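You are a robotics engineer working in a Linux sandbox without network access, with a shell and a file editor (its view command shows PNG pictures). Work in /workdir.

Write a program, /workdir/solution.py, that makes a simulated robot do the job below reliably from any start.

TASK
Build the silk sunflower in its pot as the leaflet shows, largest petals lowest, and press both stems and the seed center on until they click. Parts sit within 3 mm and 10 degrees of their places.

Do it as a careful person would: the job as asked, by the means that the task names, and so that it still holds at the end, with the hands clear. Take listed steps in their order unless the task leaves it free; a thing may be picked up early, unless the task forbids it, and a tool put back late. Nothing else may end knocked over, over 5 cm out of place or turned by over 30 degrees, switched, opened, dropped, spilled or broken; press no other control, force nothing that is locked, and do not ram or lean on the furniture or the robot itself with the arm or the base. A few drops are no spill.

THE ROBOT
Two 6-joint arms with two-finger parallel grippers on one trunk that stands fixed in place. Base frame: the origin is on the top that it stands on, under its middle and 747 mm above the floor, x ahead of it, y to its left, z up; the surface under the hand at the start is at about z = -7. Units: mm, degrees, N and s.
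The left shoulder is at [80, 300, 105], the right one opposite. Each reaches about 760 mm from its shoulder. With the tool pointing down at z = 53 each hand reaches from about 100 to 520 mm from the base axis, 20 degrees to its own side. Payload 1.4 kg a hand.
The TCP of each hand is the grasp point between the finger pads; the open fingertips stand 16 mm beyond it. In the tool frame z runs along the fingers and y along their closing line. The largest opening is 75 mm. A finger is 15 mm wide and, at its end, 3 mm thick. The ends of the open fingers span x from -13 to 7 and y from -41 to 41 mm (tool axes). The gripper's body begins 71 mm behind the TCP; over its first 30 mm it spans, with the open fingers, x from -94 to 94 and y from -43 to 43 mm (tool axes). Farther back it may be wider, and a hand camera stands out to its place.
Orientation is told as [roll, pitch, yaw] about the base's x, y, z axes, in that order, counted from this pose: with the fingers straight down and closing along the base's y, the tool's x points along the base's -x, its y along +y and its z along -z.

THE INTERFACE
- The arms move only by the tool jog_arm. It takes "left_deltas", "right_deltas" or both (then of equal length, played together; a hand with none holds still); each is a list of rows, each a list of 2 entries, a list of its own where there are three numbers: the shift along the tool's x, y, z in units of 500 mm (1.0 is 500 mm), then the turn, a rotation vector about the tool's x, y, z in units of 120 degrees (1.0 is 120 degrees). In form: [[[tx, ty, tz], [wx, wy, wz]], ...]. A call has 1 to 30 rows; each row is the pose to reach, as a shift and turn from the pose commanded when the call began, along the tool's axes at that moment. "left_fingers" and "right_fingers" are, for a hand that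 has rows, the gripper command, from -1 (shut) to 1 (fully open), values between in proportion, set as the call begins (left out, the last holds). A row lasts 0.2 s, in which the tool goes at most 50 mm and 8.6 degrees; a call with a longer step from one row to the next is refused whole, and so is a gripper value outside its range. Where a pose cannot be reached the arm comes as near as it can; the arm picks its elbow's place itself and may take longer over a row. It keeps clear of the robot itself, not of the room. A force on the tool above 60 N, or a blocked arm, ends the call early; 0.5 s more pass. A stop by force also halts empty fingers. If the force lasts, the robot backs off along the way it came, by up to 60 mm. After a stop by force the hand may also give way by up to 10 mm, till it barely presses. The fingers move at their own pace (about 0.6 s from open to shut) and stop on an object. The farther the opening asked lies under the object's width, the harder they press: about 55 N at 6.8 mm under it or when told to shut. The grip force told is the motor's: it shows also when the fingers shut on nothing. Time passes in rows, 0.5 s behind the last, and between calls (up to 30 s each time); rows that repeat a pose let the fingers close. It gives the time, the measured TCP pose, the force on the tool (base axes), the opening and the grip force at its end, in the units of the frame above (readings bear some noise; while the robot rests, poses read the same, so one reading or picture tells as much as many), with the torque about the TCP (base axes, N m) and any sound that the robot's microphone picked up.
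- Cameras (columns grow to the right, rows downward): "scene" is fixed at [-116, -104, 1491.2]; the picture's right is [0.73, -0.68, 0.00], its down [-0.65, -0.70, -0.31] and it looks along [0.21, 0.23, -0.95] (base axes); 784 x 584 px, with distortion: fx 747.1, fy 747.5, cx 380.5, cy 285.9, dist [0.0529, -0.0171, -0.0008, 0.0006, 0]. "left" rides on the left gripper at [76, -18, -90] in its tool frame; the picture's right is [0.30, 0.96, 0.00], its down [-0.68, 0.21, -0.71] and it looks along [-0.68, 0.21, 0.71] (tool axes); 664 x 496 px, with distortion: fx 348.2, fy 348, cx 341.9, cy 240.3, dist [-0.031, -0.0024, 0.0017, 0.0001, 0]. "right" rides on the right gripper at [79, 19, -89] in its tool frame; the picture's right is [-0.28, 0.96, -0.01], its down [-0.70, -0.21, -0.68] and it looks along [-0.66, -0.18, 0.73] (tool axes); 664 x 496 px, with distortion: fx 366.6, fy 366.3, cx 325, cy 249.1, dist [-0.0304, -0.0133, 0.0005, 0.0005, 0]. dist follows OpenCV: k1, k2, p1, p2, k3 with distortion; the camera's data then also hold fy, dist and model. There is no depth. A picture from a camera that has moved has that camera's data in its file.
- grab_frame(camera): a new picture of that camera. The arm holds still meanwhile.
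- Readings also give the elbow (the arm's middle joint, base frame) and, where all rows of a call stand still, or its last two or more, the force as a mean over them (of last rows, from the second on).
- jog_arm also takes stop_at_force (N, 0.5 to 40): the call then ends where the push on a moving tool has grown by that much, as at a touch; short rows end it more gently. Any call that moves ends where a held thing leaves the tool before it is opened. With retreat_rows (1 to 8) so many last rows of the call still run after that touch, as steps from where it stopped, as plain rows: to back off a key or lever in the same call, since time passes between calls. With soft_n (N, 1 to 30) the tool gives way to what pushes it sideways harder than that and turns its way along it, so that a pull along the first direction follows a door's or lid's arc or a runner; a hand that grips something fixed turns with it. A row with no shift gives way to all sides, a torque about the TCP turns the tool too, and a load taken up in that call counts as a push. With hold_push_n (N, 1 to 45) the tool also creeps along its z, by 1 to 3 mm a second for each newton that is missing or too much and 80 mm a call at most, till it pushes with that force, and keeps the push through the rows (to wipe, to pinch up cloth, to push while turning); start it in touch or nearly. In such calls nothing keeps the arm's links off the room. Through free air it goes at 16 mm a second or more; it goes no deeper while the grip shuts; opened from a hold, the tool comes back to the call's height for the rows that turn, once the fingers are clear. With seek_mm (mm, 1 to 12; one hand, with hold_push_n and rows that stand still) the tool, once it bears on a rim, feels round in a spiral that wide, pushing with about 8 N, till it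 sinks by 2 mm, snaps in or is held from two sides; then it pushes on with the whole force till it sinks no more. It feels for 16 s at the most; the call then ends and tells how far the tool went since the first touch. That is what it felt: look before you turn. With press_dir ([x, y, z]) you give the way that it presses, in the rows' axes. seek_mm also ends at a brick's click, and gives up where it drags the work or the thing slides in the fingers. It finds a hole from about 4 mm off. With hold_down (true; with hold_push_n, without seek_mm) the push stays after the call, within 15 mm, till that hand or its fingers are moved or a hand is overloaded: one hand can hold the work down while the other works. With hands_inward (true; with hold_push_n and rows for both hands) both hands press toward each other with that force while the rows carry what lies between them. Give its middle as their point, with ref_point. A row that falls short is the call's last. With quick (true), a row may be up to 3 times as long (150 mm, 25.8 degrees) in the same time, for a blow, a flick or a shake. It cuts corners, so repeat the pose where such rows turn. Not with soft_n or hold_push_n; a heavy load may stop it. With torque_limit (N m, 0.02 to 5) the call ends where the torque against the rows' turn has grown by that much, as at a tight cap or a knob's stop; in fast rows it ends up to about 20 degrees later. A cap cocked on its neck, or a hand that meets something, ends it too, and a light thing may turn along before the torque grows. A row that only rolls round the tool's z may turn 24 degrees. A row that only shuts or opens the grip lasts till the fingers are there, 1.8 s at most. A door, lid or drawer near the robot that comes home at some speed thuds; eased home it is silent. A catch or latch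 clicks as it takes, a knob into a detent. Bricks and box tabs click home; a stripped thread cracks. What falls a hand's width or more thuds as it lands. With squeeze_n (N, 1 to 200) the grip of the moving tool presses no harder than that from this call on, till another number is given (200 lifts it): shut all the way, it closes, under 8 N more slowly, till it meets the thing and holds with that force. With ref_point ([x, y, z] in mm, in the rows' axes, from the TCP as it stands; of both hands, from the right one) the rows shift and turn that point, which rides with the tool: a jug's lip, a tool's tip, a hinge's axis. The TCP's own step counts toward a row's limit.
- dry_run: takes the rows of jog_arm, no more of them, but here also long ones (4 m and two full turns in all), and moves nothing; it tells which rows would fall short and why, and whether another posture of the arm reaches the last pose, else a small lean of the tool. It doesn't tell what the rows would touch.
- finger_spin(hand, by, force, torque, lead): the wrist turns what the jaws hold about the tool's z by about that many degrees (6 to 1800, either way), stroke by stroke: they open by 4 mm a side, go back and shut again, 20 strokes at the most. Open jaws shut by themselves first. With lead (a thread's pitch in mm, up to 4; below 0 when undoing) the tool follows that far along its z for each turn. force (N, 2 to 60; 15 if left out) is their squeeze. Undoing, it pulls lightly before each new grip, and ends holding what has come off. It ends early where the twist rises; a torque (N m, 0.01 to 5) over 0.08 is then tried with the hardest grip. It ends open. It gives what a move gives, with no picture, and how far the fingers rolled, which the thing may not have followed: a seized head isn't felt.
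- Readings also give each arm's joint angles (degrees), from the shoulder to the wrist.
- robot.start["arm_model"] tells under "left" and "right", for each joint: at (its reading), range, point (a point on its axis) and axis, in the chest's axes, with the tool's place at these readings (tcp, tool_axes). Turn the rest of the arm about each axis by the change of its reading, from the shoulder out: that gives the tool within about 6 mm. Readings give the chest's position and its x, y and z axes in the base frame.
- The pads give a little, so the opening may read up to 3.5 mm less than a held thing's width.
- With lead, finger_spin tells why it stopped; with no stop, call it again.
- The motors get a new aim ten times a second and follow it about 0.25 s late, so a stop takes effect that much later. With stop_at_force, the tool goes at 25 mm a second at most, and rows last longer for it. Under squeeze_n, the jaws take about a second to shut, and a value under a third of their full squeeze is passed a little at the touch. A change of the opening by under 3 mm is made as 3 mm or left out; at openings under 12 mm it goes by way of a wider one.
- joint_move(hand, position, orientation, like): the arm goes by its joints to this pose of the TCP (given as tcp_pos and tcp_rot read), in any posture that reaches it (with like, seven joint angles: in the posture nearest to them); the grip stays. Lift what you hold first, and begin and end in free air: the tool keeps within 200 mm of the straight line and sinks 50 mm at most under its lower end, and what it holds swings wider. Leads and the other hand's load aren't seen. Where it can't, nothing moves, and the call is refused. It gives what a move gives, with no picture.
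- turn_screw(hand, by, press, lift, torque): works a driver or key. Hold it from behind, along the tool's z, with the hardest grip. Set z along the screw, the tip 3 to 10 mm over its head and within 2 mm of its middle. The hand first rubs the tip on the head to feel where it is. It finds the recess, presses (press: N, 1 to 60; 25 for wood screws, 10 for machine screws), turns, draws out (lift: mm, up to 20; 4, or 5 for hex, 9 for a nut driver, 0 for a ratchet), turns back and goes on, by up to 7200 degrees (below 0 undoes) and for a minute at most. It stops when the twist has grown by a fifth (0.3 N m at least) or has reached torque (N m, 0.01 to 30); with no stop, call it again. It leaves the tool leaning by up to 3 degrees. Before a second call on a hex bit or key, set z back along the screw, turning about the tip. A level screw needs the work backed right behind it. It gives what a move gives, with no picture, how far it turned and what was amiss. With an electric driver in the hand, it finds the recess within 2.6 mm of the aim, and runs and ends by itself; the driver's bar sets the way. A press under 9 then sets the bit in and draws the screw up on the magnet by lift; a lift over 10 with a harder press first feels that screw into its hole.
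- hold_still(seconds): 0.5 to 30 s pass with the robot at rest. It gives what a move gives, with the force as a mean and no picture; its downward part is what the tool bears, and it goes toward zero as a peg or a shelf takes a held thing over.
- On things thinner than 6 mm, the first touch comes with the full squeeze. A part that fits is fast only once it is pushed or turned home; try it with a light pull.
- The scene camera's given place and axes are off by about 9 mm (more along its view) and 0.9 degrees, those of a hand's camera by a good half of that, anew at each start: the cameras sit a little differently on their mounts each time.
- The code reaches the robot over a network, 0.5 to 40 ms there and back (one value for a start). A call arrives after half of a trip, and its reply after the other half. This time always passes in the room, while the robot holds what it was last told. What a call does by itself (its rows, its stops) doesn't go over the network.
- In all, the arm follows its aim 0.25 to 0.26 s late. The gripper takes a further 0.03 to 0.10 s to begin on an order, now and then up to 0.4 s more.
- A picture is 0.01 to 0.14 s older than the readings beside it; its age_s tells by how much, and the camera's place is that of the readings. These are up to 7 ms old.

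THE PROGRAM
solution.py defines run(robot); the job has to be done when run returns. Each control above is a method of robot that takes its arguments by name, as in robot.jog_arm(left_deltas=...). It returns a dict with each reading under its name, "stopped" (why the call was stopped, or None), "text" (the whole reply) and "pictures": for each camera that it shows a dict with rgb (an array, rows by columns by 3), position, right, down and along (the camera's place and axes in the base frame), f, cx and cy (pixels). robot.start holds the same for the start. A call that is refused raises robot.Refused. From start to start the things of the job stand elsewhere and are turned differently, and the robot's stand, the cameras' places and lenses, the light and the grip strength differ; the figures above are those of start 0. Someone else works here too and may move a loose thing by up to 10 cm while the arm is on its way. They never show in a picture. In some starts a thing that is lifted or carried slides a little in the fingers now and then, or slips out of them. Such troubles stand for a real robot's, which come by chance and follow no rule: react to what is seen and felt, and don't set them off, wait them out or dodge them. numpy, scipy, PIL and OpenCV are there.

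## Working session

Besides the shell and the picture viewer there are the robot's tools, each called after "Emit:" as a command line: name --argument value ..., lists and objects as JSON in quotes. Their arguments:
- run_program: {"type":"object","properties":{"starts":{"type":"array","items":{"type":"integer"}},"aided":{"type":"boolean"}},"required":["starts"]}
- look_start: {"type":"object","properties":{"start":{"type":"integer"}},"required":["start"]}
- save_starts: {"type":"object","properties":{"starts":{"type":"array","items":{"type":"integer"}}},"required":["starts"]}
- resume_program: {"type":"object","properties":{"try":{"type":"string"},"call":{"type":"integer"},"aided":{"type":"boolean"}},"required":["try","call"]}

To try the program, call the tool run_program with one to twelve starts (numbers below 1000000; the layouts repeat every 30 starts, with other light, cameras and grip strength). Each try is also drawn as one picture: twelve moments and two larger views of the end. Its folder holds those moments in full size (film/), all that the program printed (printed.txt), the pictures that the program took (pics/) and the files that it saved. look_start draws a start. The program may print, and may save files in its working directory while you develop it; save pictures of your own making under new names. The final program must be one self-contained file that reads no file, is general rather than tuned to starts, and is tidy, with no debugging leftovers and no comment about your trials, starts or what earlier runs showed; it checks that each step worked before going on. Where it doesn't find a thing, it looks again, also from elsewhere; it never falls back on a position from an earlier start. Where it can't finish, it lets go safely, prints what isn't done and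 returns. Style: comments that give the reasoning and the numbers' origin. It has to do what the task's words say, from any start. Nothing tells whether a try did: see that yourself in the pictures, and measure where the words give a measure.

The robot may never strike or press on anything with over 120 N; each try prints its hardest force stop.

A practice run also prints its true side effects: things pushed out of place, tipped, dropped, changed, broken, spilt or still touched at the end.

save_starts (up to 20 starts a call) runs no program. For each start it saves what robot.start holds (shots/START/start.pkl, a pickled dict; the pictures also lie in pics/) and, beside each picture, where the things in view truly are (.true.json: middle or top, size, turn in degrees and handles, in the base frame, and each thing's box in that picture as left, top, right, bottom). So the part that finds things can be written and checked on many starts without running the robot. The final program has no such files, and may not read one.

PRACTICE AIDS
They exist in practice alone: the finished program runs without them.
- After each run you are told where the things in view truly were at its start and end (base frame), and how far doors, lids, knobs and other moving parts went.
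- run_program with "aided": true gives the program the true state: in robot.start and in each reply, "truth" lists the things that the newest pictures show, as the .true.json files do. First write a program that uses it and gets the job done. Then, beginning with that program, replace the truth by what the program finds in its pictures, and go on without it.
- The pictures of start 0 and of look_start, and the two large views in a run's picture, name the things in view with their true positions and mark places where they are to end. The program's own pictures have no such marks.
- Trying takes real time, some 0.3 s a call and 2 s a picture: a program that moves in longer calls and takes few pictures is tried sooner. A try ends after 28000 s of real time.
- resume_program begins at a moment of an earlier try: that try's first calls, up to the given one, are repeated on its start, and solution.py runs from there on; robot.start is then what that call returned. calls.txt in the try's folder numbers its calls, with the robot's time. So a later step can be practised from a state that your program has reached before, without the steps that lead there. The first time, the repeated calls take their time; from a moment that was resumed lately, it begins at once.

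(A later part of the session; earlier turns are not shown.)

```bash
cd /workdir && cat dev/src/10_math.py dev/src/20_kin.py dev/src/30_room.py
```

```text
from contextlib import suppress
from functools import lru_cache

import cv2
import numpy as np
from scipy import ndimage
from scipy.spatial.transform import Rotation

UP = np.array([0.0, 0.0, 1.0])
TOOL_DOWN = np.diag([-1.0, 1.0, -1.0])  # tool axes at roll = pitch = yaw = 0


class Trouble(Exception):
    """A step did not work out; the message says what was seen or felt."""


class Lost(Trouble):
    """Trying again would not help."""


def turn(degrees):
    """Rotation matrix (or matrices) of a rotation vector in degrees."""
    return Rotation.from_rotvec(np.radians(np.asarray(degrees, float))).as_matrix()


def turn_of(matrix):
    return np.degrees(Rotation.from_matrix(matrix).as_rotvec())


def unit(v):
    return v / np.maximum(np.linalg.norm(v, axis=-1, keepdims=True), 1e-9)


def norm(v):
    return np.linalg.norm(v, axis=-1)


def wrap(degrees):
    return (degrees + 180.0) % 360.0 - 180.0


def level(bearing):
    """Level unit vector(s) at a bearing in degrees."""
    a = np.radians(bearing)
    return np.stack([np.cos(a), np.sin(a), 0 * a], -1)


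def bearing_of(v):
    return np.degrees(np.arctan2(v[..., 1], v[..., 0]))


def at_height(p, z):
    return np.array([p[0], p[1], z], float)


def tool_axes(yaw, lean):
    """Fingers swung from straight down toward the bearing `yaw`; the closing line stays level."""
    return turn(np.multiply.outer(yaw, UP)) @ turn(np.multiply.outer(lean, [0, -1, 0])) @ TOOL_DOWN


def angle_between(a, b):
    return np.degrees(np.arctan2(norm(np.cross(a, b)), a @ b))


def swing(a, b):
    """The shortest turn that takes the direction a to b."""
    return turn(unit(np.cross(a, b)) * angle_between(a, b))


# ---------------------------------------------------------------------------------------------
# Arm geometry. Lengths and ranges are those of robot.start["arm_model"], turned to the posture
# with the upper arm upright and the tool pointing down. The left arm mirrors the right one.
# ---------------------------------------------------------------------------------------------
SIDES = {"left": 1.0, "right": -1.0}
REAL_JOINTS = [0, 1, 3, 4, 5, 6]  # the third of the seven readings is a dummy
UPRIGHT = np.array([0.0, 0.0, 90.0, 90.0, 90.0, 0.0])
# The elbow could open to 18 degrees, but an arm that straight is too unsteady to work with.
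RANGES = np.array([[-148, 173], [-88, 118], [30, 175], [-88, 88], [2, 178], [-118, 118]], float)
LINKS = np.array([[0, 0, 64], [20, 0, 41], [0, 0, 264], [245, 0, 60], [0, 0, -74], [0, 0, 0]], float)
WRIST_TO_TCP = np.array([44.0, 0.0, 166.3])  # tool axes
STIFFNESS = np.array([80.0, 80, 80, 10, 10, 10])  # N m per radian, from the torque told against the lag


def foot_of(side):
    return np.array([60.0, 300.0 * side, 0.0])


def chain(side, q):
    """Joint origins, joint axes, link frames and the tool pose for rows of joint angles."""
    q = np.atleast_2d(q)
    axes = np.array([[0, 0, -side], [0, 1, 0], [0, 1, 0], [0, 1, 0], [side, 0, 0], [0, 0, side]], float)
    p, R = np.tile(foot_of(side), (len(q), 1)), np.eye(3)[None]
    origins, frames = [], []
    for link, axis, angle in zip(LINKS, axes, (q - UPRIGHT).T):
        p = p + R @ link
        R = R @ turn(angle[:, None] * axis)
        origins.append(p)
        frames.append(R)
    origins, frames = np.stack(origins, 1), np.stack(frames, 1)
    R = R @ TOOL_DOWN
    return origins, np.einsum("nkij,kj->nki", frames, axes), frames, p + R @ WRIST_TO_TCP, R


def forward(side, q):
    p, R = chain(side, q)[3:]
    return (p[0], R[0]) if np.ndim(q) == 1 else (p, R)


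def inverse(side, p, R):
    """Joint angles with the elbow up; NaN where out of reach. Axes 5 and 6 cross in the arm's plane."""
    wrist = p - R @ WRIST_TO_TCP - foot_of(side)
    heading = bearing_of(wrist)
    M = turn(np.multiply.outer(-heading, UP)) @ R @ TOOL_DOWN
    pitch, roll = np.arctan2(M[..., 0, 2], M[..., 2, 2]), np.arctan2(M[..., 1, 0], M[..., 1, 1])
    sideways = -np.arcsin(np.clip(M[..., 1, 2], -1, 1))
    shoulder, upper, fore, drop = LINKS[0] + LINKS[1], LINKS[2, 2], LINKS[3], -LINKS[4, 2]
    out = norm(wrist[..., :2]) - shoulder[0] + drop * np.sin(pitch)
    high = wrist[..., 2] - shoulder[2] + drop * np.cos(pitch)
    span = np.hypot(out, high)
    cosine = (upper ** 2 + span ** 2 - fore @ fore) / (2 * upper * span)
    lift = np.arctan2(out, high) - np.arccos(np.where(np.abs(cosine) <= 1, cosine, np.nan))
    slope = np.arctan2(fore[2], fore[0]) - np.arctan2(high - upper * np.cos(lift), out - upper * np.sin(lift))
    angles = [-side * np.radians(heading), lift, slope - lift, pitch - slope, side * sideways, side * roll]
    return UPRIGHT + np.degrees(np.stack(angles, -1))


def joint_room(q):
    """Degrees left to the nearest joint stop; below zero where the posture is out of reach."""
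    return np.nan_to_num(np.minimum(q - RANGES[:, 0], RANGES[:, 1] - q).min(-1), nan=-999.0)


def jacobian(side, q):
    """Shift of the TCP (mm) and turn of the tool (degrees) for one degree of each joint."""
    origins, axes, _, p, _ = chain(side, q)
    return np.vstack([np.radians(np.cross(axes[0], p[0] - origins[0])).T, axes[0].T])


def push_offsets(side, q, spot, force):
    """How far (degrees) the motors must aim past q for the tool point `spot` to push with `force`."""
    origins, axes, _, p, R = chain(side, q)
    moment = np.cross(((p + (R @ spot[..., None])[..., 0])[:, None] - origins) / 1000, force)
    return np.degrees((moment * axes).sum(2) / STIFFNESS).reshape(np.shape(q))


def steady(side, q):
    """Whether the arm's weight holds the shoulder to its usual side of the gear play."""
    return gravity_torque(side, q)[..., 1] > 0.3


def gravity_torque(side, q):
    """Torque of the arm's own weight at each joint (N m), from rough link masses."""
    origins, axes, _, _, R = chain(side, q)
    masses = [(1.4, 1, origins[:, 1:3].mean(1)), (1.0, 2, origins[:, 2:4].mean(1)),
              (0.5, 3, origins[:, 4]), (0.9, 5, origins[:, 4] + R @ [5.0, 0.0, 70.0])]
    torque = np.zeros(origins.shape[:2])
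    for kg, last, middle in masses:
        moment = np.cross((middle[:, None] - origins) / 1000, -9.8 * kg * UP)
        torque[:, :last + 1] += (moment * axes).sum(2)[:, :last + 1]
    return torque if np.ndim(q) > 1 else torque[0]


# ---------------------------------------------------------------------------------------------
# Keeping clear: the arm is a set of balls, everything else a few simple solids.
# ---------------------------------------------------------------------------------------------
class Post:
    """An upright cylinder."""

    def __init__(self, place, radius, low, high):
        self.place, self.radius, self.low, self.high = np.array(place[:2], float), radius, low, high

    def distance(self, points):
        out = norm(points[..., :2] - self.place) - self.radius
        over = np.maximum(points[..., 2] - self.high, self.low - points[..., 2])
        return np.hypot(np.maximum(out, 0), np.maximum(over, 0)) + np.minimum(np.maximum(out, over), 0)


class Box:
    def __init__(self, middle, axes, half):
        self.middle, self.axes, self.half = np.array(middle, float), axes, np.array(half, float)

    def distance(self, points):
        out = np.abs((points - self.middle) @ self.axes) - self.half
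        return norm(np.maximum(out, 0)) + np.minimum(out.max(-1), 0)


class Balls:
    def __init__(self, middles, radii):
        self.middles, self.radii = middles, radii

    def distance(self, points):
        square = (points ** 2).sum(-1)[..., None] - 2 * points @ self.middles.T + (self.middles ** 2).sum(1)
        return (np.sqrt(np.maximum(square, 0)) - self.radii).min(-1)


class Plane:
    """Everything behind a plane whose normal points to the free side."""

    def __init__(self, normal, offset):
        self.normal, self.offset = np.array(normal, float), offset

    def distance(self, points):
        return points @ self.normal - self.offset


def distance_to(solids, points):
    return np.min([solid.distance(points) for solid in solids], 0)


# The robot's own fixed parts: the mast between the arms, the arms' feet and foot plates.
STAND = ([Post([0, 0], 62, -20, 130), Post([-15, 0], 50, 130, 900)]
         + [Post(foot_of(side), 48, -20, 135) for side in SIDES.values()]
         + [Box(foot_of(side) + [0, 0, 8], np.eye(3), [38, 102, 16]) for side in SIDES.values()])

# The robot's own guard stops an arm about 2 cm before the feet, the plates and the upper mast.
GUARD = ([Post([-15, 0], 72, 220, 900)] + [Post(foot_of(side), 68, -20, 152) for side in SIDES.values()]
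         + [Box(foot_of(side) + [0, 0, 8], np.eye(3), [56, 120, 34]) for side in SIDES.values()])

# Rows of x, y, z, radius in the tool frame, read off pictures of one hand taken by the other.
# A finger's y counts outward from its pad. The fingertips have to come close to things, so their
# balls are SAFE_GAP smaller than they are.
SAFE_GAP = 7.0
FINGER_BALLS = np.array([[0, 1.5, 11, -3], [-2, 2, 4, 0], [-5, 3, -5, 3], [-10, 5, -18, 10], [-3, 9, -33, 12],
                         [-28, 8, -30, 13], [-4, 15, -54, 17], [-32, 13, -52, 18], [-60, 12, -56, 17],
                         [-88, 10, -58, 14]], float)
BODY_BALLS = np.array([[x, y, -78, 20] for x in (-10, -44, -80) for y in (-28, 0, 28)]
                      + [[-44, 0, z, 33] for z in (-105, -135, -165)]
                      + [[x, 0, -118 + x / 10, 12] for x in (0, 25, 50)], float)
CAMERA_BALL = np.array([5.0, 0.0, -16.0, 19.0])  # the housing, from the told place of the lens


def hand_balls(opening, camera):
    fingers = [(FINGER_BALLS + [0, opening / 2, 0, 0]) * [1, sign, 1, 1] for sign in (1, -1)]
    return np.vstack([CAMERA_BALL + [*camera, 0], *fingers, BODY_BALLS])


def arm_balls(arm, q, hand):
    """Middles (postures, balls, 3) and radii: the hand's balls, then wrist, forearm and upper arm."""
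    origins, _, frames, p, R = chain(arm.side, q)
    middles = [p[:, None] + hand[:, :3] @ R.transpose(0, 2, 1),
               (origins[:, 4] + frames[:, 3] @ [65.0, 0, 0])[:, None], origins[:, 3:4]]
    radii = [hand[:, 3], [40, 45]]
    for start, end, first, radius in ((2, 3, 0.0, 42.0), (1, 2, 0.5, 32.0)):
        share = np.linspace(first, 0.85, 5)[:, None]
        middles.append(origins[:, start, None] * (1 - share) + origins[:, end, None] * share)
        radii.append(np.full(5, radius))
    return (np.concatenate(middles, 1) - arm.foot) @ arm.tilt.T + arm.foot, np.concatenate(radii)


def clearance(arm, q, hand, solids):
    """Least gap (mm) for each posture."""
    middles, radii = arm_balls(arm, q, hand)
    count = len(hand)
    own = norm(middles[:, :count, None] - middles[:, None, -5:]) - radii[:count, None] - radii[-5:]
    guard = np.minimum((distance_to(GUARD, middles[:, :-5]) - radii[:-5]).min(1),
                       Post(arm.foot, 85, 60, 170).distance(middles[:, 0]) - radii[0])  # camera and shoulder
    guard = 2 * (guard - arm.shyness) - SAFE_GAP  # it is a margin itself, so half of any more will do
    return np.min([own.min((1, 2)), guard, (distance_to(solids, middles) - radii).min(1)], 0)


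# How far (mm) the hand moves for one degree of each joint, roughly; spaces the checks on a path.
JOINT_STRIDE = np.array([7.0, 7.0, 6.5, 4.0, 3.0, 2.0])


def between(a, b, stride):
    count = int(norm((b - a) * JOINT_STRIDE) / stride) + 2
    return a + np.linspace(0, 1, count)[:, None] * (b - a)


def find_path(start, goal, gap_at, margin, rng):
    """Joint waypoints, if any, that keep `margin`; near an end that has less, as much as that end has."""
    ends = np.array([start, goal])
    end_gaps = np.minimum(gap_at(ends), margin) - 2

    def free(a, b):
        q = between(a, b, 12)
        away = np.maximum(norm((q[:, None] - ends) * JOINT_STRIDE) - 25, 0)
        return bool(np.all(gap_at(q) >= np.minimum((end_gaps + 0.15 * away).min(1), margin)))

    if free(start, goal):
        return [goal]
    low = np.maximum(np.minimum(start, goal) - [25, 45, 45, 40, 10, 10], RANGES[:, 0] + 6)
    high = np.minimum(np.maximum(start, goal) + [25, 10, 25, 25, 10, 10], RANGES[:, 1] - 6)
    trees = [[[start]], [[goal]]]  # each node is kept as its way from the root
    for attempt in range(1500):
        grown, other = trees[attempt % 2], trees[1 - attempt % 2]
        aim = rng.uniform(low, high)
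        way = min(grown, key=lambda w: norm((w[-1] - aim) * JOINT_STRIDE))
        step = aim - way[-1]
        node = way[-1] + step * min(1.0, rng.uniform(40, 250) / norm(step * JOINT_STRIDE))
        if not upright_enough(node) or not free(way[-1], node):
            continue
        grown.append(way + [node])
        for meet in sorted(other, key=lambda w: norm((w[-1] - node) * JOINT_STRIDE))[:2]:
            if free(node, meet[-1]):
                path = way + [node] + meet[::-1]
                return straighten(path[::-1] if attempt % 2 else path, free)
    return []


def upright_enough(q):
    """The fingers point down or ahead, and the wrist stays in front of the arm's foot."""
    pitch = 180 - q[..., 1:4].sum(-1)
    return (pitch > -15) & (pitch < 70) & (chain(1.0, q * [0, 1, 1, 1, 1, 1])[0][:, 4, 0] > 120)


def straighten(path, free):
    out, here = [], 0
    while here < len(path) - 1:
        here = next(k for k in range(len(path) - 1, here, -1) if k == here + 1 or free(path[here], path[k]))
        out.append(path[here])
    return out
```

```bash
cd /workdir && cat dev/src/40_arm.py dev/src/50_view.py
```

```text
# ---------------------------------------------------------------------------------------------
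# One arm: what its readings mean, and how to bring it somewhere.
# ---------------------------------------------------------------------------------------------
# A link lies at its motor's reading plus an offset (new at each start), a sag under the arm's
# weight and half the gear play behind the last motion. These numbers come from camera fits.
SAG = np.array([0.0, 0.046, 0.055, 0.29, 0.87, 1.0])  # degrees per N m
PLAY = np.array([0.135, 0.015, 0.0, 0.0, 0.06, 0.035])  # degrees; weight holds joints 2 to 4 to one side
FOOT_TILT = np.array([0.0, -1.05, 0.0])  # the first joint's axis leans back against the table
FULL_OPENING = 75.0
ROW_MM, ROW_DEGREES = 32.0, 7.0  # well under the limits of 50 mm and 8.6 degrees
# Friction alone leaves a joint up to 1.3 degrees behind its command; these lags are pushes of 3 to 10 N.
TOUCH_LAG, RUB_LAG, MOST_LAG = 1.8, 2.4, 3.2


class Arm:
    def __init__(self, rig, name):
        self.rig, self.name, self.side = rig, name, SIDES[name]
        self.foot = foot_of(self.side)
        self.offset, self.sag, self.play = np.zeros(6), SAG.copy(), np.zeros(6)
        self.tilt = turn(FOOT_TILT)
        self.reading = None
        self.opening = FULL_OPENING  # as last ordered
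        self.held = None  # a Thing in the tool frame
        self.source = None  # the held thing as it lay on the table
        self.tries = 0  # to put the held thing on the flower
        self.way_out = None  # the height to which the hand has to rise straight before it travels
        self.shyness = 0.0  # more room (mm) for the robot's guard once that has stopped the arm, less in a fix
        self.note(rig.robot.start)
        self.command = p, R = forward(self.side, self.reading)
        picture = rig.robot.start["pictures"][name]
        self.told_mount = R.T @ (picture["position"] - p), R.T @ camera_axes(picture)
        self.mount = self.told_mount
        self.rest = self.reading  # where it waits while the other arm works

    def note(self, reply):
        """Merge the rounded pose and joint readings, and follow the play in the gears."""
        name = self.name
        q = np.array(reply[name + "_joint angles"], float)[REAL_JOINTS]
        p, R = forward(self.side, q)
        told = Rotation.from_euler("xyz", reply[name + "_tcp_rot"], degrees=True).as_matrix() @ TOOL_DOWN
        misfit = np.r_[reply[name + "_tcp_pos"] - p, turn_of(told @ R.T), np.zeros(6)]
        q = q + np.linalg.lstsq(np.vstack([jacobian(self.side, q), np.eye(6)]), misfit, rcond=None)[0]
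        if self.reading is not None:
            self.play = np.clip(self.play - (q - self.reading), -PLAY, PLAY)
        self.reading = q
        self.force = np.array(reply.get(name + "_mean force", reply[name + "_force"]), float)
        self.width = float(reply[name + "_gripper_width"])

    def true_joints(self, reading, play=0.0):
        return reading + self.offset + self.sag * gravity_torque(self.side, reading) + play

    def reading_for(self, q):
        return 2 * q - self.true_joints(q)

    def pose_at(self, q):
        p, R = forward(self.side, q)
        return (p - self.foot) @ self.tilt.T + self.foot, self.tilt @ R

    @property
    def q(self):
        return self.true_joints(self.reading, self.play)

    @property
    def pose(self):
        return self.pose_at(self.q)

    @property
    def lag(self):
        return inverse(self.side, *self.command) - self.reading

    def point(self, spot):
        p, R = self.pose
        return p + R @ spot

    def solve(self, p, R):
        """True joint angles for tool poses, and the degrees that the motors have left to a stop."""
        q = inverse(self.side, (p - self.foot) @ self.tilt + self.foot, self.tilt.T @ R)
        q = np.where(np.isnan(q), -360.0, q)
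        return q, joint_room(self.reading_for(q))

    def reach(self, p, R):
        q, room = self.solve(p, R)
        if np.min(room) < 0.3:
            raise Trouble("a pose is out of the %s arm's reach" % self.name)
        return q

    def heading(self, point):
        return bearing_of(point - self.foot)

    def load(self):
        return np.zeros((0, 4)) if self.held is None else self.held.balls()

    def hand(self, opening=0.0):
        return np.vstack([hand_balls(max(self.width, self.opening, opening), self.told_mount[0]), self.load()])

    def balls(self, q):
        middles, radii = arm_balls(self, q, self.hand())
        return middles[0], radii

    def gaps(self, q, hand, without=()):
        return clearance(self, q, hand, self.rig.solids(self, without) + self.rig.bounds(without))

    def choose_rest(self):
        """Folded up, and swung as far outward as the room allows."""
        headings = self.side * np.arange(60.0, -21, -10)
        q = inverse(self.side, self.foot + 215 * level(headings) + 310 * UP, tool_axes(headings, 42.0))
        gaps = clearance(self, q, self.hand(FULL_OPENING), [*self.rig.fixed.values(), *self.rig.bounds()])
        self.rest = q[np.argmax(np.minimum(gaps, 50).round())]

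    def send(self, poses, opening=None, **options):
        """Command tool poses as the motors read them, 30 rows at most."""
        p0, R0 = self.command
        rows = [[(R0.T @ (p - p0) / 500).tolist(), (turn_of(R0.T @ R) / 120).tolist()] for p, R in poses]
        if opening is not None:
            self.opening = min(opening, FULL_OPENING)
            options[self.name + "_fingers"] = 2 * self.opening / FULL_OPENING - 1
        try:
            reply = self.rig.note(self.rig.robot.jog_arm(**{self.name + "_deltas": rows}, **options))
        except self.rig.robot.Refused as refusal:
            raise Trouble("a move was refused (%s)" % refusal) from refusal
        if reply["stopped"] or "out of reach" in reply["text"]:
            self.command = forward(self.side, self.reading)
            self.shyness += 6.0 * ("robot's body" in reply["text"])
            raise Trouble("the %s arm fell short (%s)" % (self.name, reply["stopped"] or "out of reach"))
        self.command = poses[-1]
        # A joint that turned back within the call has its play on the side of its last long stretch.
        joints = inverse(self.side, *map(np.array, zip(*poses)))
        for q in joints:
            self.play = np.where(np.abs(joints[-1] - q) > 1.5, PLAY * np.sign(q - joints[-1]), self.play)

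    def drive(self, corners, speed=1.0, opening=None):
        """Go through motor postures, easing in and out, and come to rest."""
        corners = [inverse(self.side, *self.command), *corners]
        fine = np.vstack([between(a, b, 3) for a, b in zip(corners, corners[1:])])
        p, R = forward(self.side, fine)
        turned = norm(turn_of(R[1:] @ R[:-1].transpose(0, 2, 1)))
        effort = np.r_[0, np.cumsum(np.maximum(norm(np.diff(p, axis=0)) / ROW_MM, turned / ROW_DEGREES))] / speed
        pace = np.r_[0.35, 0.8, np.ones(max(int(np.ceil(effort[-1] - 2.15)), 0)), 0.75, 0.25, 0.0]
        marks = np.cumsum(pace) / pace.sum() * effort[-1]
        poses = list(zip(*forward(self.side, np.stack([np.interp(marks, effort, joint) for joint in fine.T], 1))))
        for first in range(0, len(poses), 30):
            self.send(poses[first:first + 30], opening if first == 0 else None)

    def travel(self, q, opening=None, margin=25.0):
        """Go to a true posture round whatever is in the way."""
        self.withdraw()
        hand = self.hand(opening or 0.0)
        for gap in (margin, 16.0, 10.0):
            path = find_path(self.q, q, lambda x: self.gaps(x, hand), gap, self.rig.rng)
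            if path:
                break
        else:
            raise Trouble("no clear way for the %s arm" % self.name)
        self.drive([self.reading_for(q) for q in path], 1.0 if self.held is None else 0.7, opening)
        # Friction leaves the tool to either side of its command, so over many free moves the
        # readings also tell where the command lies.
        (p, R), (p1, R1) = self.command, forward(self.side, self.reading)
        self.command = p + 0.1 * (p1 - p), turn(0.1 * turn_of(R1 @ R.T)) @ R

    def approach(self, p, R, opening=None):
        """Go to a pose from which the hand will work straight down."""
        self.travel(self.reach(p, R), opening)
        self.way_out = p[2]

    def withdraw(self):
        if self.way_out is not None:
            p, R = self.pose
            heights = np.linspace(p[2], max(self.way_out, p[2]), 12)
            room = self.solve(p + (heights - p[2])[:, None] * UP, np.tile(R, (12, 1, 1)))[1]
            top = heights[max(np.cumprod(room > 0.5).sum() - 1, 0)]
            if top > p[2] + 3:
                self.line(at_height(p, top), R)
            self.way_out = None

    def line(self, p, R=None, speed=0.4, opening=None):
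        """Go straight to a true tool pose."""
        p0, R0 = self.pose
        turning = np.zeros(3) if R is None else turn_of(R @ R0.T)
        shares = np.linspace(0, 1, int(max(norm(p - p0) / 10, norm(turning) / 5)) + 2)[1:, None]
        self.drive(self.reading_for(self.reach(p0 + shares * (p - p0), turn(shares * turning) @ R0)), speed, opening)

    def nudge(self, shift):
        p, R = self.pose_at(self.true_joints(inverse(self.side, *self.command)))
        self.send([forward(self.side, self.reading_for(self.reach(p + shift, R)))])

    def steer(self, error):
        """A sideways correction that does not overshoot even if just one joint comes unstuck."""
        J = jacobian(self.side, self.q)
        alone = norm(J[:2].T) * np.abs(np.linalg.solve(J, np.r_[unit(error[:2]), 0, 0, 0, 0]))
        return error[:2] * 0.85 / max(alone.max(), 1.2)

    def centre(self, spot, goal, within=0.45):
        """Bring the tool point `spot` over the goal. The joints stick and slip, so it takes tries."""
        for attempt in range(14):
            error = goal - self.point(spot)
            if norm(error[:2]) < within + 0.03 * attempt and abs(error[2]) < 2.0 + 0.1 * attempt:
                return
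            self.nudge(np.r_[self.steer(error), 0.4 * error[2]])

    def creep(self, spot, goal, step=2.0, slack=0.0, limit=TOUCH_LAG):
        """Move `spot` straight down or up to the goal, steering by the readings; False if it is held up.

        Errors under `slack` are let be: once a part is on its peg, the peg knows better.
        """
        way = np.sign(goal[2] - self.point(spot)[2])
        for _ in range(int(abs(goal[2] - self.point(spot)[2]) / step) + 25):
            error = goal - self.point(spot)
            if way * error[2] < 0.6:
                return True
            bearing = self.lag * np.sign(push_offsets(self.side, self.q, spot, -UP))
            if bearing.max() > limit and way < 0 or np.abs(self.lag).max() > MOST_LAG:
                break
            aside = self.steer(error) * max(1 - slack / max(norm(error[:2]), 1e-6), 0)
            self.nudge(np.r_[np.clip(aside, -2, 2), way * np.clip(0.6 * way * error[2], 0.8, step)])
        return False

    def relax(self):
        """Take the push off: command the place where the tool is."""
        self.drive([self.reading], 0.4)

    def fingers(self, opening, squeeze=None):
        self.send([self.command] * 7, opening, **({} if squeeze is None else {"squeeze_n": squeeze}))

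    def look(self):
        return View(self.rig.picture(self.name), self)


# ---------------------------------------------------------------------------------------------
# Pictures
# ---------------------------------------------------------------------------------------------
# A whole finger and its carriage as faces n . (x, y from the pad, z) <= d, to tell what they hide.
FINGER_FACES = [np.array([[0, -1, 0, 0], [0, 0, 1, 15], [1, 0, 0.06, 6.8], [-0.8, 0, 0.6, 14], [0, 0.95, 0.3, 7.2]]),
                np.array([[0, 0, 1, -62], [1, 0, 0, 15], [-1, 0, 0, 100]], float)]


def behind_fingers(eye, points, opening, margin=1.2):
    """Whether the fingers cut the lines from the eye to the points (all in the tool frame)."""
    hidden = np.zeros(points.shape[:-1], bool)
    for sign in (1, -1):
        for faces in FINGER_FACES:
            normals = faces[:, :3] * [1, sign, 1]
            closing = (points - eye) @ normals.T + 1e-9
            share = (faces[:, 3] + margin + faces[:, 1] * opening / 2 - normals @ eye) / closing
            enter, leave = np.where(closing < 0, share, 0).max(-1), np.where(closing > 0, share, 1).min(-1)
            hidden |= np.maximum(enter, 0) < np.minimum(leave, 1)
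    return hidden


def camera_axes(picture):
    u, _, v = np.linalg.svd(np.array([picture["right"], picture["down"], picture["along"]], float).T)
    return u @ v


class View:
    """A picture with its lens and its camera's place; for a hand camera, the calibrated place."""

    def __init__(self, picture, arm=None):
        self.rgb = np.ascontiguousarray(picture["rgb"][..., :3], np.uint8)
        self.smooth = cv2.GaussianBlur(self.rgb.astype(np.float32), (0, 0), 0.6)
        self.focal = np.array([picture["f"], picture.get("fy", picture["f"])], float)
        self.centre = np.array([picture["cx"], picture["cy"]], float)
        self.dist = np.array(picture.get("dist", np.zeros(5)), float)
        self.place, self.axes = np.array(picture["position"], float), camera_axes(picture)
        self.arm = arm
        if arm is not None:
            R = self.axes @ arm.told_mount[1].T
            self.reading = inverse(arm.side, self.place - R @ arm.told_mount[0], R)
            self.play, self.width = arm.play.copy(), arm.width
            self.relocate()

    def relocate(self):
        arm = self.arm
        self.tool = p, R = arm.pose_at(arm.true_joints(self.reading, self.play))
        self.place, self.axes = p + R @ arm.mount[0], R @ arm.mount[1]

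    def bend(self, xy):
        k1, k2, p1, p2, k3 = self.dist
        x, y = xy[..., 0], xy[..., 1]
        r2 = np.minimum(x * x + y * y, 2.5)  # the polynomial folds back far outside the picture
        k = 1 + r2 * (k1 + r2 * (k2 + r2 * k3))
        return np.stack([x * k + 2 * p1 * x * y + p2 * (r2 + 2 * x * x),
                         y * k + 2 * p2 * x * y + p1 * (r2 + 2 * y * y)], -1)

    def pixels(self, points):
        c = (points - self.place) @ self.axes
        return self.bend(c[..., :2] / np.maximum(c[..., 2:], 1e-3 * norm(c)[..., None])) * self.focal + self.centre

    def flat(self, pixels):
        """Where a pinhole camera with unit focal length would show these pixels."""
        seen = (np.asarray(pixels, float) - self.centre) / self.focal
        xy = seen
        for _ in range(6):
            xy = xy + seen - self.bend(xy)
        return xy

    def rays(self, pixels):
        xy = self.flat(pixels)
        return unit(np.concatenate([xy, np.ones_like(xy[..., :1])], -1) @ self.axes.T)

    def on_level(self, pixels, z):
        rays = self.rays(pixels)
        return self.place + rays * ((z - self.place[2]) / np.minimum(rays[..., 2:], -1e-3))

    def inside(self, pixels, border=2):
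        high = np.array(self.rgb.shape[1::-1]) - 1 - border
        return np.all((pixels >= border) & (pixels <= high), -1)

    def shows(self, points):
        """Whether points lie in the picture and are not hidden by this hand's fingers."""
        shown = self.inside(self.pixels(points), 5)
        if self.arm is not None:
            p, R = self.tool
            shown &= ~behind_fingers(self.arm.mount[0], (points - p) @ R, self.width)
        return shown

    def zoom(self, point):
        """Pixels per mm at a point."""
        return self.focal[0] / max((point - self.place) @ self.axes[:, 2], 1.0)
```

```bash
cd /workdir && cat dev/src/60_calib.py dev/src/62_edges.py
```

```text
# ---------------------------------------------------------------------------------------------
# Calibration. The readings are off by degrees, the fits are a millimetre wide. So each start
# begins with pictures from many postures; the joint offsets and the cameras' mounts are those
# that make the same specks (leaflet, parts, room) line up in all of them.
# ---------------------------------------------------------------------------------------------
# Spreads of the unknowns: joint offsets, mount shift (mm), mount turn, foot tilt (degrees), sag.
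SPREAD = np.array([0.7, 0.5, 0.5, 2.2, 1.2, 2.7] + [5.0] * 3 + [0.4] * 3 + [0.25] * 2 + [0.008, 0.02, 0.04])
WOBBLE = 0.04  # degrees that a joint is off in one picture alone; now and then it is far more


def speck_tracks(views):
    """Specks seen in three or more views: view numbers, speck numbers, pinhole coordinates."""
    sift = cv2.SIFT_create(1100, contrastThreshold=0.02)
    found = []
    for view in views:
        keys, looks = sift.detectAndCompute(cv2.cvtColor(view.rgb, cv2.COLOR_RGB2GRAY), None)
        if looks is None:
            keys, looks = [], np.ones((0, 128), np.float32)
        pixels = np.array([key.pt for key in keys]).reshape(-1, 2) - 0.25  # SIFT's doubling shifts them
        found.append((view.flat(pixels), np.sqrt(looks / np.maximum(looks.sum(1, keepdims=True), 1))))
    parent = {}

    def root(node):
        while parent.setdefault(node, node) != node:
            node = parent[node]
        return node

    for i, (xy_i, looks_i) in enumerate(found):
        for j, (xy_j, looks_j) in enumerate(found[:i]):
            if min(len(xy_i), len(xy_j)) < 20:
                continue
            apart = np.sqrt(np.maximum(2 - 2 * looks_i @ looks_j.T, 0))
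            best, two = apart.argmin(1), np.partition(apart, 1, axis=1)
            good = (two[:, 0] < 0.75 * two[:, 1]) & (apart.argmin(0)[best] == np.arange(len(best)))
            good &= norm(xy_i - xy_j[best]) > 0.01  # specks on the fingers ride along
            good = np.flatnonzero(good)
            if len(good) < 16:
                continue
            _, agree = cv2.findEssentialMat(xy_i[good], xy_j[best[good]], np.eye(3), cv2.USAC_ACCURATE,
                                            0.999, 0.8 / views[i].focal[0])
            if agree is not None and agree.sum() >= 14:
                for k in good[agree[:, 0] > 0]:
                    parent[root((i, k))] = root((j, best[k]))
    tracks = {}
    for node in parent:
        tracks.setdefault(root(node), []).append(node)
    tracks = [t for t in tracks.values() if len({i for i, _ in t}) == len(t) >= 3]
    if len(tracks) < 100:
        raise Trouble("too few specks to calibrate the arms")
    return (np.array([i for t in tracks for i, _ in t]), np.repeat(np.arange(len(tracks)), list(map(len, tracks))),
            np.array([found[i][0][k] for t in tracks for i, k in t]))


def cross_matrix(v):
    return np.cross(np.eye(3), v[..., None, :])


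def calibrate(arms, views, tracks=None):
    """Bundle adjustment. Sets the arms' offsets and mounts; gives the well-seen specks' places."""
    which, speck, seen = tracks or speck_tracks(views)
    size, count = len(SPREAD), speck[-1] + 1
    owner = np.array([arms.index(view.arm) for view in views])
    readings, plays = np.array([v.reading for v in views]), np.array([v.play for v in views])
    focal = np.array([view.focal[0] for view in views])[which, None]
    columns = np.c_[size * owner[which, None] + np.arange(size), size * len(arms) + 6 * which[:, None] + np.arange(6)]

    def cameras(x):
        places, axes = np.zeros((len(views), 3)), np.zeros((len(views), 3, 3))
        for k, (arm, part) in enumerate(zip(arms, x)):
            arm.offset, arm.tilt = part[:6].copy(), turn(FOOT_TILT + [*part[12:14], 0])
            arm.sag = SAG + [0, *part[14:], 0, 0]
            arm.mount = arm.told_mount[0] + part[6:9], turn(part[9:12]) @ arm.told_mount[1]
            mine = owner == k
            p, R = arm.pose_at(arm.true_joints(readings[mine], plays[mine] + wobble[mine]))
            places[mine], axes[mine] = p + R @ arm.mount[0], R @ arm.mount[1]
        return places, axes

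    def by_speck(values):
        return np.add.reduceat(values, np.searchsorted(speck, np.arange(count)))

    x, wobble = np.zeros((len(arms), size)), np.zeros((len(views), 6))
    places, axes = cameras(x)
    # First guess: the depth along a speck's first ray at which its other rays pass nearest.
    rays = unit(np.einsum("nij,nj->ni", axes[which], np.c_[seen, np.ones(len(seen))]))
    first = np.searchsorted(speck, np.arange(count))
    tries = places[which[first], None] + np.geomspace(150, 5000, 40)[:, None] * rays[first, None]
    misses = by_speck(norm(unit(tries[speck] - places[which, None]) - rays[:, None]))
    points = tries[np.arange(count), misses.argmin(1)]

    for step in range(32):
        moves = []
        for k in range(size):
            nudged = cameras(x + 1e-3 * np.eye(size)[k])
            moves.append(np.c_[nudged[0] - places, np.radians(turn_of(nudged[1] @ axes.transpose(0, 2, 1)))] / 1e-3)
        moves = np.stack(moves, -1)
        sight = points[speck] - places[which]
        c = np.einsum("nji,nj->ni", axes[which], sight)
        depth = np.maximum(c[:, 2:], 30)
        error = (c[:, :2] / depth - seen) * focal
        # Wrong matches lose their say as the tolerance shrinks from 25 px to the specks' own noise.
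        weight = 1 / np.sqrt(1 + (norm(error) / max(0.5, 25 * 0.82 ** step)) ** 2) / 0.6
        lens = np.concatenate([np.tile(np.eye(2), (len(c), 1, 1)), -(c[:, :2] / depth)[..., None]], 2)
        d_point = (weight[:, None] * focal / depth)[..., None] * lens @ axes[which].transpose(0, 2, 1)
        d_own = np.concatenate([-d_point, d_point @ cross_matrix(sight)], 2) @ moves[which]
        d_arms = np.zeros((len(c), 2, x.size + wobble.size))
        np.put_along_axis(d_arms, columns[:, None], np.concatenate([d_own, d_own[..., :6]], 2), 2)
        misfit = (error * weight[:, None])[..., None]
        damping = (3 / norm(points - places.mean(0)))[:, None, None] ** 2 * np.eye(3)
        inverse_point = np.linalg.inv(by_speck(d_point.transpose(0, 2, 1) @ d_point) + damping)
        mixed, pull = by_speck(d_point.transpose(0, 2, 1) @ d_arms), by_speck(d_point.transpose(0, 2, 1) @ misfit)
        # The specks' places are eliminated first (Schur complement), which leaves a small system.
        prior = np.r_[np.tile(SPREAD, len(arms)) ** -2.0, 1 / (WOBBLE ** 2 + wobble.ravel() ** 2 / 4)]
        flat, shared = d_arms.reshape(-1, len(prior)), (inverse_point @ mixed).reshape(-1, len(prior))
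        normal = flat.T @ flat + np.diag(prior) - shared.T @ mixed.reshape(shared.shape)
        slope = flat.T @ misfit.ravel() + prior * np.r_[x.ravel(), wobble.ravel()] - shared.T @ pull.ravel()
        change = -np.linalg.solve(normal, slope)
        points -= (inverse_point @ (pull + mixed @ change[:, None]))[..., 0]
        x += change[:x.size].reshape(x.shape)
        wobble += change[x.size:].reshape(wobble.shape)
        places, axes = cameras(x)

    for view in views:
        view.relocate()
    good = norm(error) < 1.5
    if min(good[owner[which] == k].sum() for k in range(len(arms))) < 300:
        raise Trouble("the pictures do not agree well enough to calibrate the arms")
    spread = np.sqrt(np.trace(inverse_point, axis1=1, axis2=2))
    DEBUG.update(x=x, cov=np.linalg.inv(normal), err=norm(error), which=which, wobble=wobble)
    return points[(by_speck(good.astype(int)) >= 3) & (spread < 5)]


# ---------------------------------------------------------------------------------------------
# Measuring: a model's edges are drawn into the pictures and moved until they lie on real edges.
# ---------------------------------------------------------------------------------------------
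# How much a colour looks like a kind of surface. Only differences across an edge are used, so
# the cameras' colour casts do not matter.
def green(c):
    return (2 * c[..., 1] - c[..., 0] - c[..., 2]) / (c.sum(-1) + 30) * 2


def pure_green(c):
    return (c[..., 1] - c[..., 0]) / (c.sum(-1) + 30) * 4


def red(c):
    return (c[..., 0] - c[..., 1]) / (c.sum(-1) + 30) * 2


def dark(c):
    return -np.log(c.sum(-1) + 30)


class Edges:
    """Points on a model's edges, with a direction that points outward in the picture.

    `tint` tells what the inner side should look like; None stands for any change of colour.
    """

    def __init__(self, points, tangents, outward, tint):
        self.points, self.tangents, self.outward, self.tint = points, tangents, outward, tint

    def keep(self, chosen):
        return Edges(self.points[chosen], self.tangents[chosen], self.outward[chosen], self.tint)

    def drawn(self, view, p, R):
        """Pixels and their outward normals."""
        points = p + self.points @ R.T
        pixels = view.pixels(points)
        normals = unit(view.pixels(points + 0.2 * self.tangents @ R.T) - pixels)[:, ::-1] * [1, -1]
        side = ((view.pixels(points + 0.2 * self.outward @ R.T) - pixels) * normals).sum(1, keepdims=True)
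        return pixels, normals * np.where(side < 0, -1, 1)


def colours_at(view, pixels):
    flat = pixels.reshape(len(pixels), -1, 2).astype(np.float32)
    return cv2.remap(view.smooth, flat, None, cv2.INTER_LINEAR,
                     borderMode=cv2.BORDER_REPLICATE).reshape(pixels.shape[:-1] + (3,))


def edge_strength(view, pixels, normals, tint):
    """From 0 to 1: how clear an edge of the right kind runs through these pixels."""
    inner, before, behind, outer = (colours_at(view, pixels + k * normals) for k in (-2.0, -0.8, 0.8, 2.0))
    step = norm(before - behind) / np.sqrt(before.mean(-1) + behind.mean(-1) + 30)
    strength = step / (step + 1.0)
    if tint is not None:
        strength = strength * np.clip((tint(inner) - tint(outer)) / 0.08, 0, 1)
    return strength * view.inside(pixels, 3)


def best_shift(view, drawn, reach):
    """The shift of the whole drawing (pixels) that puts most of it on edges."""
    best = np.zeros(2)
    for spacing, count in ((2.0, int(reach / 2) + 1), (0.7, 3)):
        steps = np.arange(-count, count + 1) * spacing
        shifts = best + np.stack(np.meshgrid(steps, steps), -1).reshape(-1, 2)
        score = sum(edge_strength(view, pixels[::2, None] + shifts, normals[::2, None], tint).sum(0)
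                    for pixels, normals, tint in drawn)
        best = shifts[np.argmax(score * (1 - 0.1 * (norm(shifts) / reach) ** 2))]
    return best


def nearest_edges(view, pixels, normals, tint, reach):
    """For each point: the way along its normal to the edge (pixels), and that edge's strength."""
    steps = np.arange(-reach - 0.5, reach + 0.6, 0.5)
    spots = pixels[:, None] + steps[:, None] * normals[:, None]
    along = normals[:, None, ::-1] * [1, -1]
    strength = np.mean([edge_strength(view, spots + k * along, normals[:, None], tint) for k in (-1, 0, 1)], 0)
    peaks = strength[:, 1:-1] * (strength[:, 1:-1] >= np.maximum(strength[:, :-2], strength[:, 2:]))
    peak = (peaks * (1 - 0.3 * (steps[1:-1] / reach) ** 2)).argmax(1)
    a, b, c = (strength[np.arange(len(peak)), peak + k] for k in range(3))
    fine = np.clip(0.5 * (a - c) / np.minimum(a - 2 * b + c, -1e-6), -1, 1)
    return steps[peak + 1] + 0.5 * fine, peaks[np.arange(len(peak)), peak]


class Fit:
    """Where a model was found: place, axes and size, and the share and number of its edge points seen."""

    def __init__(self, p, R, scale, shares=(0.0,), hits=0):
        self.p, self.R, self.scale, self.shares, self.hits = p, R, scale, shares, hits
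        self.share = min(shares)


def fit_model(model, views, p, R, scale, spread, search=0.0, slack=0.35, about=None):
    """Fit a model's pose to all views at once.

    `spread` is how far the guess may be off: three shifts (mm), three turns about its own axes
    (degrees), and the scale. `about` gives another pivot for the turns and other axes for the shifts.
    `search` (mm) first slides the drawing over each picture.
    `slack` (mm) is how far each picture may be off on its own, for the play in the gears.
    """
    pivot, axes = about or (p, np.eye(3))

    def pose(x):
        turned = R @ turn(x[3:6])
        return pivot + axes @ x[:3] + turned @ R.T @ (p - pivot), turned * (scale + x[6])

    # Behind the pose come, for each view: its shift, and how much blur swells or shrinks things.
    zooms = [view.zoom(p) for view in views]
    spreads = np.r_[np.maximum(spread, 1e-4), np.ravel([[slack * z + 1e-3] * 2 + [0.3] * 2 for z in zooms])]
    x = np.zeros(len(spreads))
    for reach in (4.0, 3.0, 2.0, 2.0, 1.5):
        rows, misfits, weights, shares, hits = [], [], [], [], 0
        here = pose(x)
        for k, view in enumerate(views):
            groups = [edges.keep(view.shows(here[0] + edges.points @ here[1].T))
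                      for edges in model.edges(np.linalg.solve(here[1], view.place - here[0]))]
            groups = [edges for edges in groups if len(edges.points)]
            drawn = [(*edges.drawn(view, *here), edges.tint) for edges in groups]
            own = slice(7 + 4 * k, 11 + 4 * k)
            shift = best_shift(view, drawn, search * zooms[k]) if search and drawn else x[own][:2]
            seen = []
            for edges, (pixels, normals, tint) in zip(groups, drawn):
                way, strength = nearest_edges(view, pixels + shift, normals, tint, reach)
                slope = np.zeros((len(way), len(x)))
                for i in range(7):
                    nudged = pose(x + 1e-3 * np.eye(len(x))[i])
                    slope[:, i] = ((view.pixels(nudged[0] + edges.points @ nudged[1].T) - pixels) * normals).sum(1) * 1e3
                slope[:, own] = np.c_[normals, np.tile([tint is dark, tint is not dark], (len(way), 1))]
                misfit = way + normals @ shift - slope[:, own] @ x[own]
                rows.append(slope)
                misfits.append(misfit)
                weights.append(np.clip((strength - 0.15) / 0.35, 0, 1))
                seen.append((strength > 0.25) & (np.abs(misfit) < 0.9))
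            shares.append(sum(map(np.sum, seen)) / max(sum(map(len, seen)), 30))
            hits += sum(map(np.sum, seen))
        if not rows:
            return Fit(p, R, scale)
        slope, misfit, weight = np.vstack(rows), np.concatenate(misfits), np.concatenate(weights)
        change, tolerance = np.zeros(len(x)), np.geomspace(30 if search else reach, 0.35 * reach, 6)
        for limit in tolerance:
            # Neighbouring points share their errors, so each counts as good to about a pixel.
            w = weight / (1 + ((misfit - slope @ change) / limit) ** 2) ** 2
            normal = slope.T @ (w[:, None] * slope) + np.diag(spreads ** -2.0)
            change = np.linalg.solve(normal, slope.T @ (w * misfit) - x / spreads ** 2)
        x, search = x + change, 0.0
    DEBUG.update(fitx=x)
    return Fit(pose(x)[0], R @ turn(x[3:6]), scale + x[6], shares, hits)


class Round:
    """A turned part: its profile as (radius, height) from the middle of its top, downward."""

    def __init__(self, profile, tint, rims=(), lowest=-np.inf, spacing=1.0):
        self.profile, self.tint, self.spacing = np.array(profile, float), tint, spacing
        self.rims = rims  # circles on its top: radius, height, tint of the inner side, arc (degrees)
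        self.lowest = lowest  # the outline is not looked for below this height

    def above(self, lowest):
        return Round(self.profile, self.tint, self.rims, max(lowest, self.lowest), self.spacing)

    def covers(self, eye, points):
        """Whether the lines from the eye through the points meet the part."""
        tall = np.diff(self.profile[:, 1]) < 0
        (r0, z0), (r1, z1) = self.profile[:-1][tall].T, self.profile[1:][tall].T
        rays = points - eye
        run = rays[:, None, :2] / np.where(np.abs(rays[:, 2]) < 1e-3, 1e-3, rays[:, 2])[:, None, None]
        start, change = eye[:2] + run * (z0 - eye[2])[:, None], run * (z1 - z0)[:, None]
        a, b = (change ** 2).sum(2) - (r1 - r0) ** 2, (start * change).sum(2) - r0 * (r1 - r0)
        c, u = (start ** 2).sum(2) - r0 ** 2, np.clip(-b / np.maximum(a, 1e-9), 0, 1)
        return (np.minimum(np.minimum(c, a + 2 * b + c), (a * u + 2 * b) * u + c) < 0).any(1)

    def circle(self, eye, radius, z, arc=(0, 180)):
        angles = np.linspace(-180, 180, max(int(6.3 * radius / self.spacing), 30), endpoint=False)
        angles = angles[(np.abs(angles) >= arc[0]) & (np.abs(angles) <= arc[1])] + bearing_of(eye)
        return radius * level(angles) + z * UP, level(angles + 90), level(angles)

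    def edges(self, eye):
        parts = [self.circle(eye, r, z)[:2] for r, z in self.profile]
        for (r0, z0), (r1, z1) in zip(self.profile, self.profile[1:]):
            if z0 - z1 > 3:
                cosine = (r0 + (r1 - r0) * (eye[2] - z0) / (z1 - z0)) / max(norm(eye[:2]), 1e-3)
                shares = np.linspace(0, 1, int((z0 - z1) / self.spacing) + 2)[1:-1, None]
                for sign in (1, -1) if abs(cosine) < 1 else ():
                    out = level(bearing_of(eye) + sign * np.degrees(np.arccos(cosine)))
                    top, bottom = r0 * out + z0 * UP, r1 * out + z1 * UP
                    parts.append((top + shares * (bottom - top), np.tile(unit(bottom - top), (len(shares), 1))))
        points, tangents = (np.vstack(column) for column in zip(*parts))
        across = unit(np.cross(tangents, points - eye))
        one, other = self.covers(eye, points + 0.1 * across), self.covers(eye, points - 0.1 * across)
        outline = Edges(points, tangents, np.where(one[:, None], -across, across), self.tint)
        return ([outline.keep((one != other) & (points[:, 2] > self.lowest))]
                + [Edges(*self.circle(eye, r, z, arc), tint) for r, z, tint, arc in self.rims if eye[2] > z + 5])
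```

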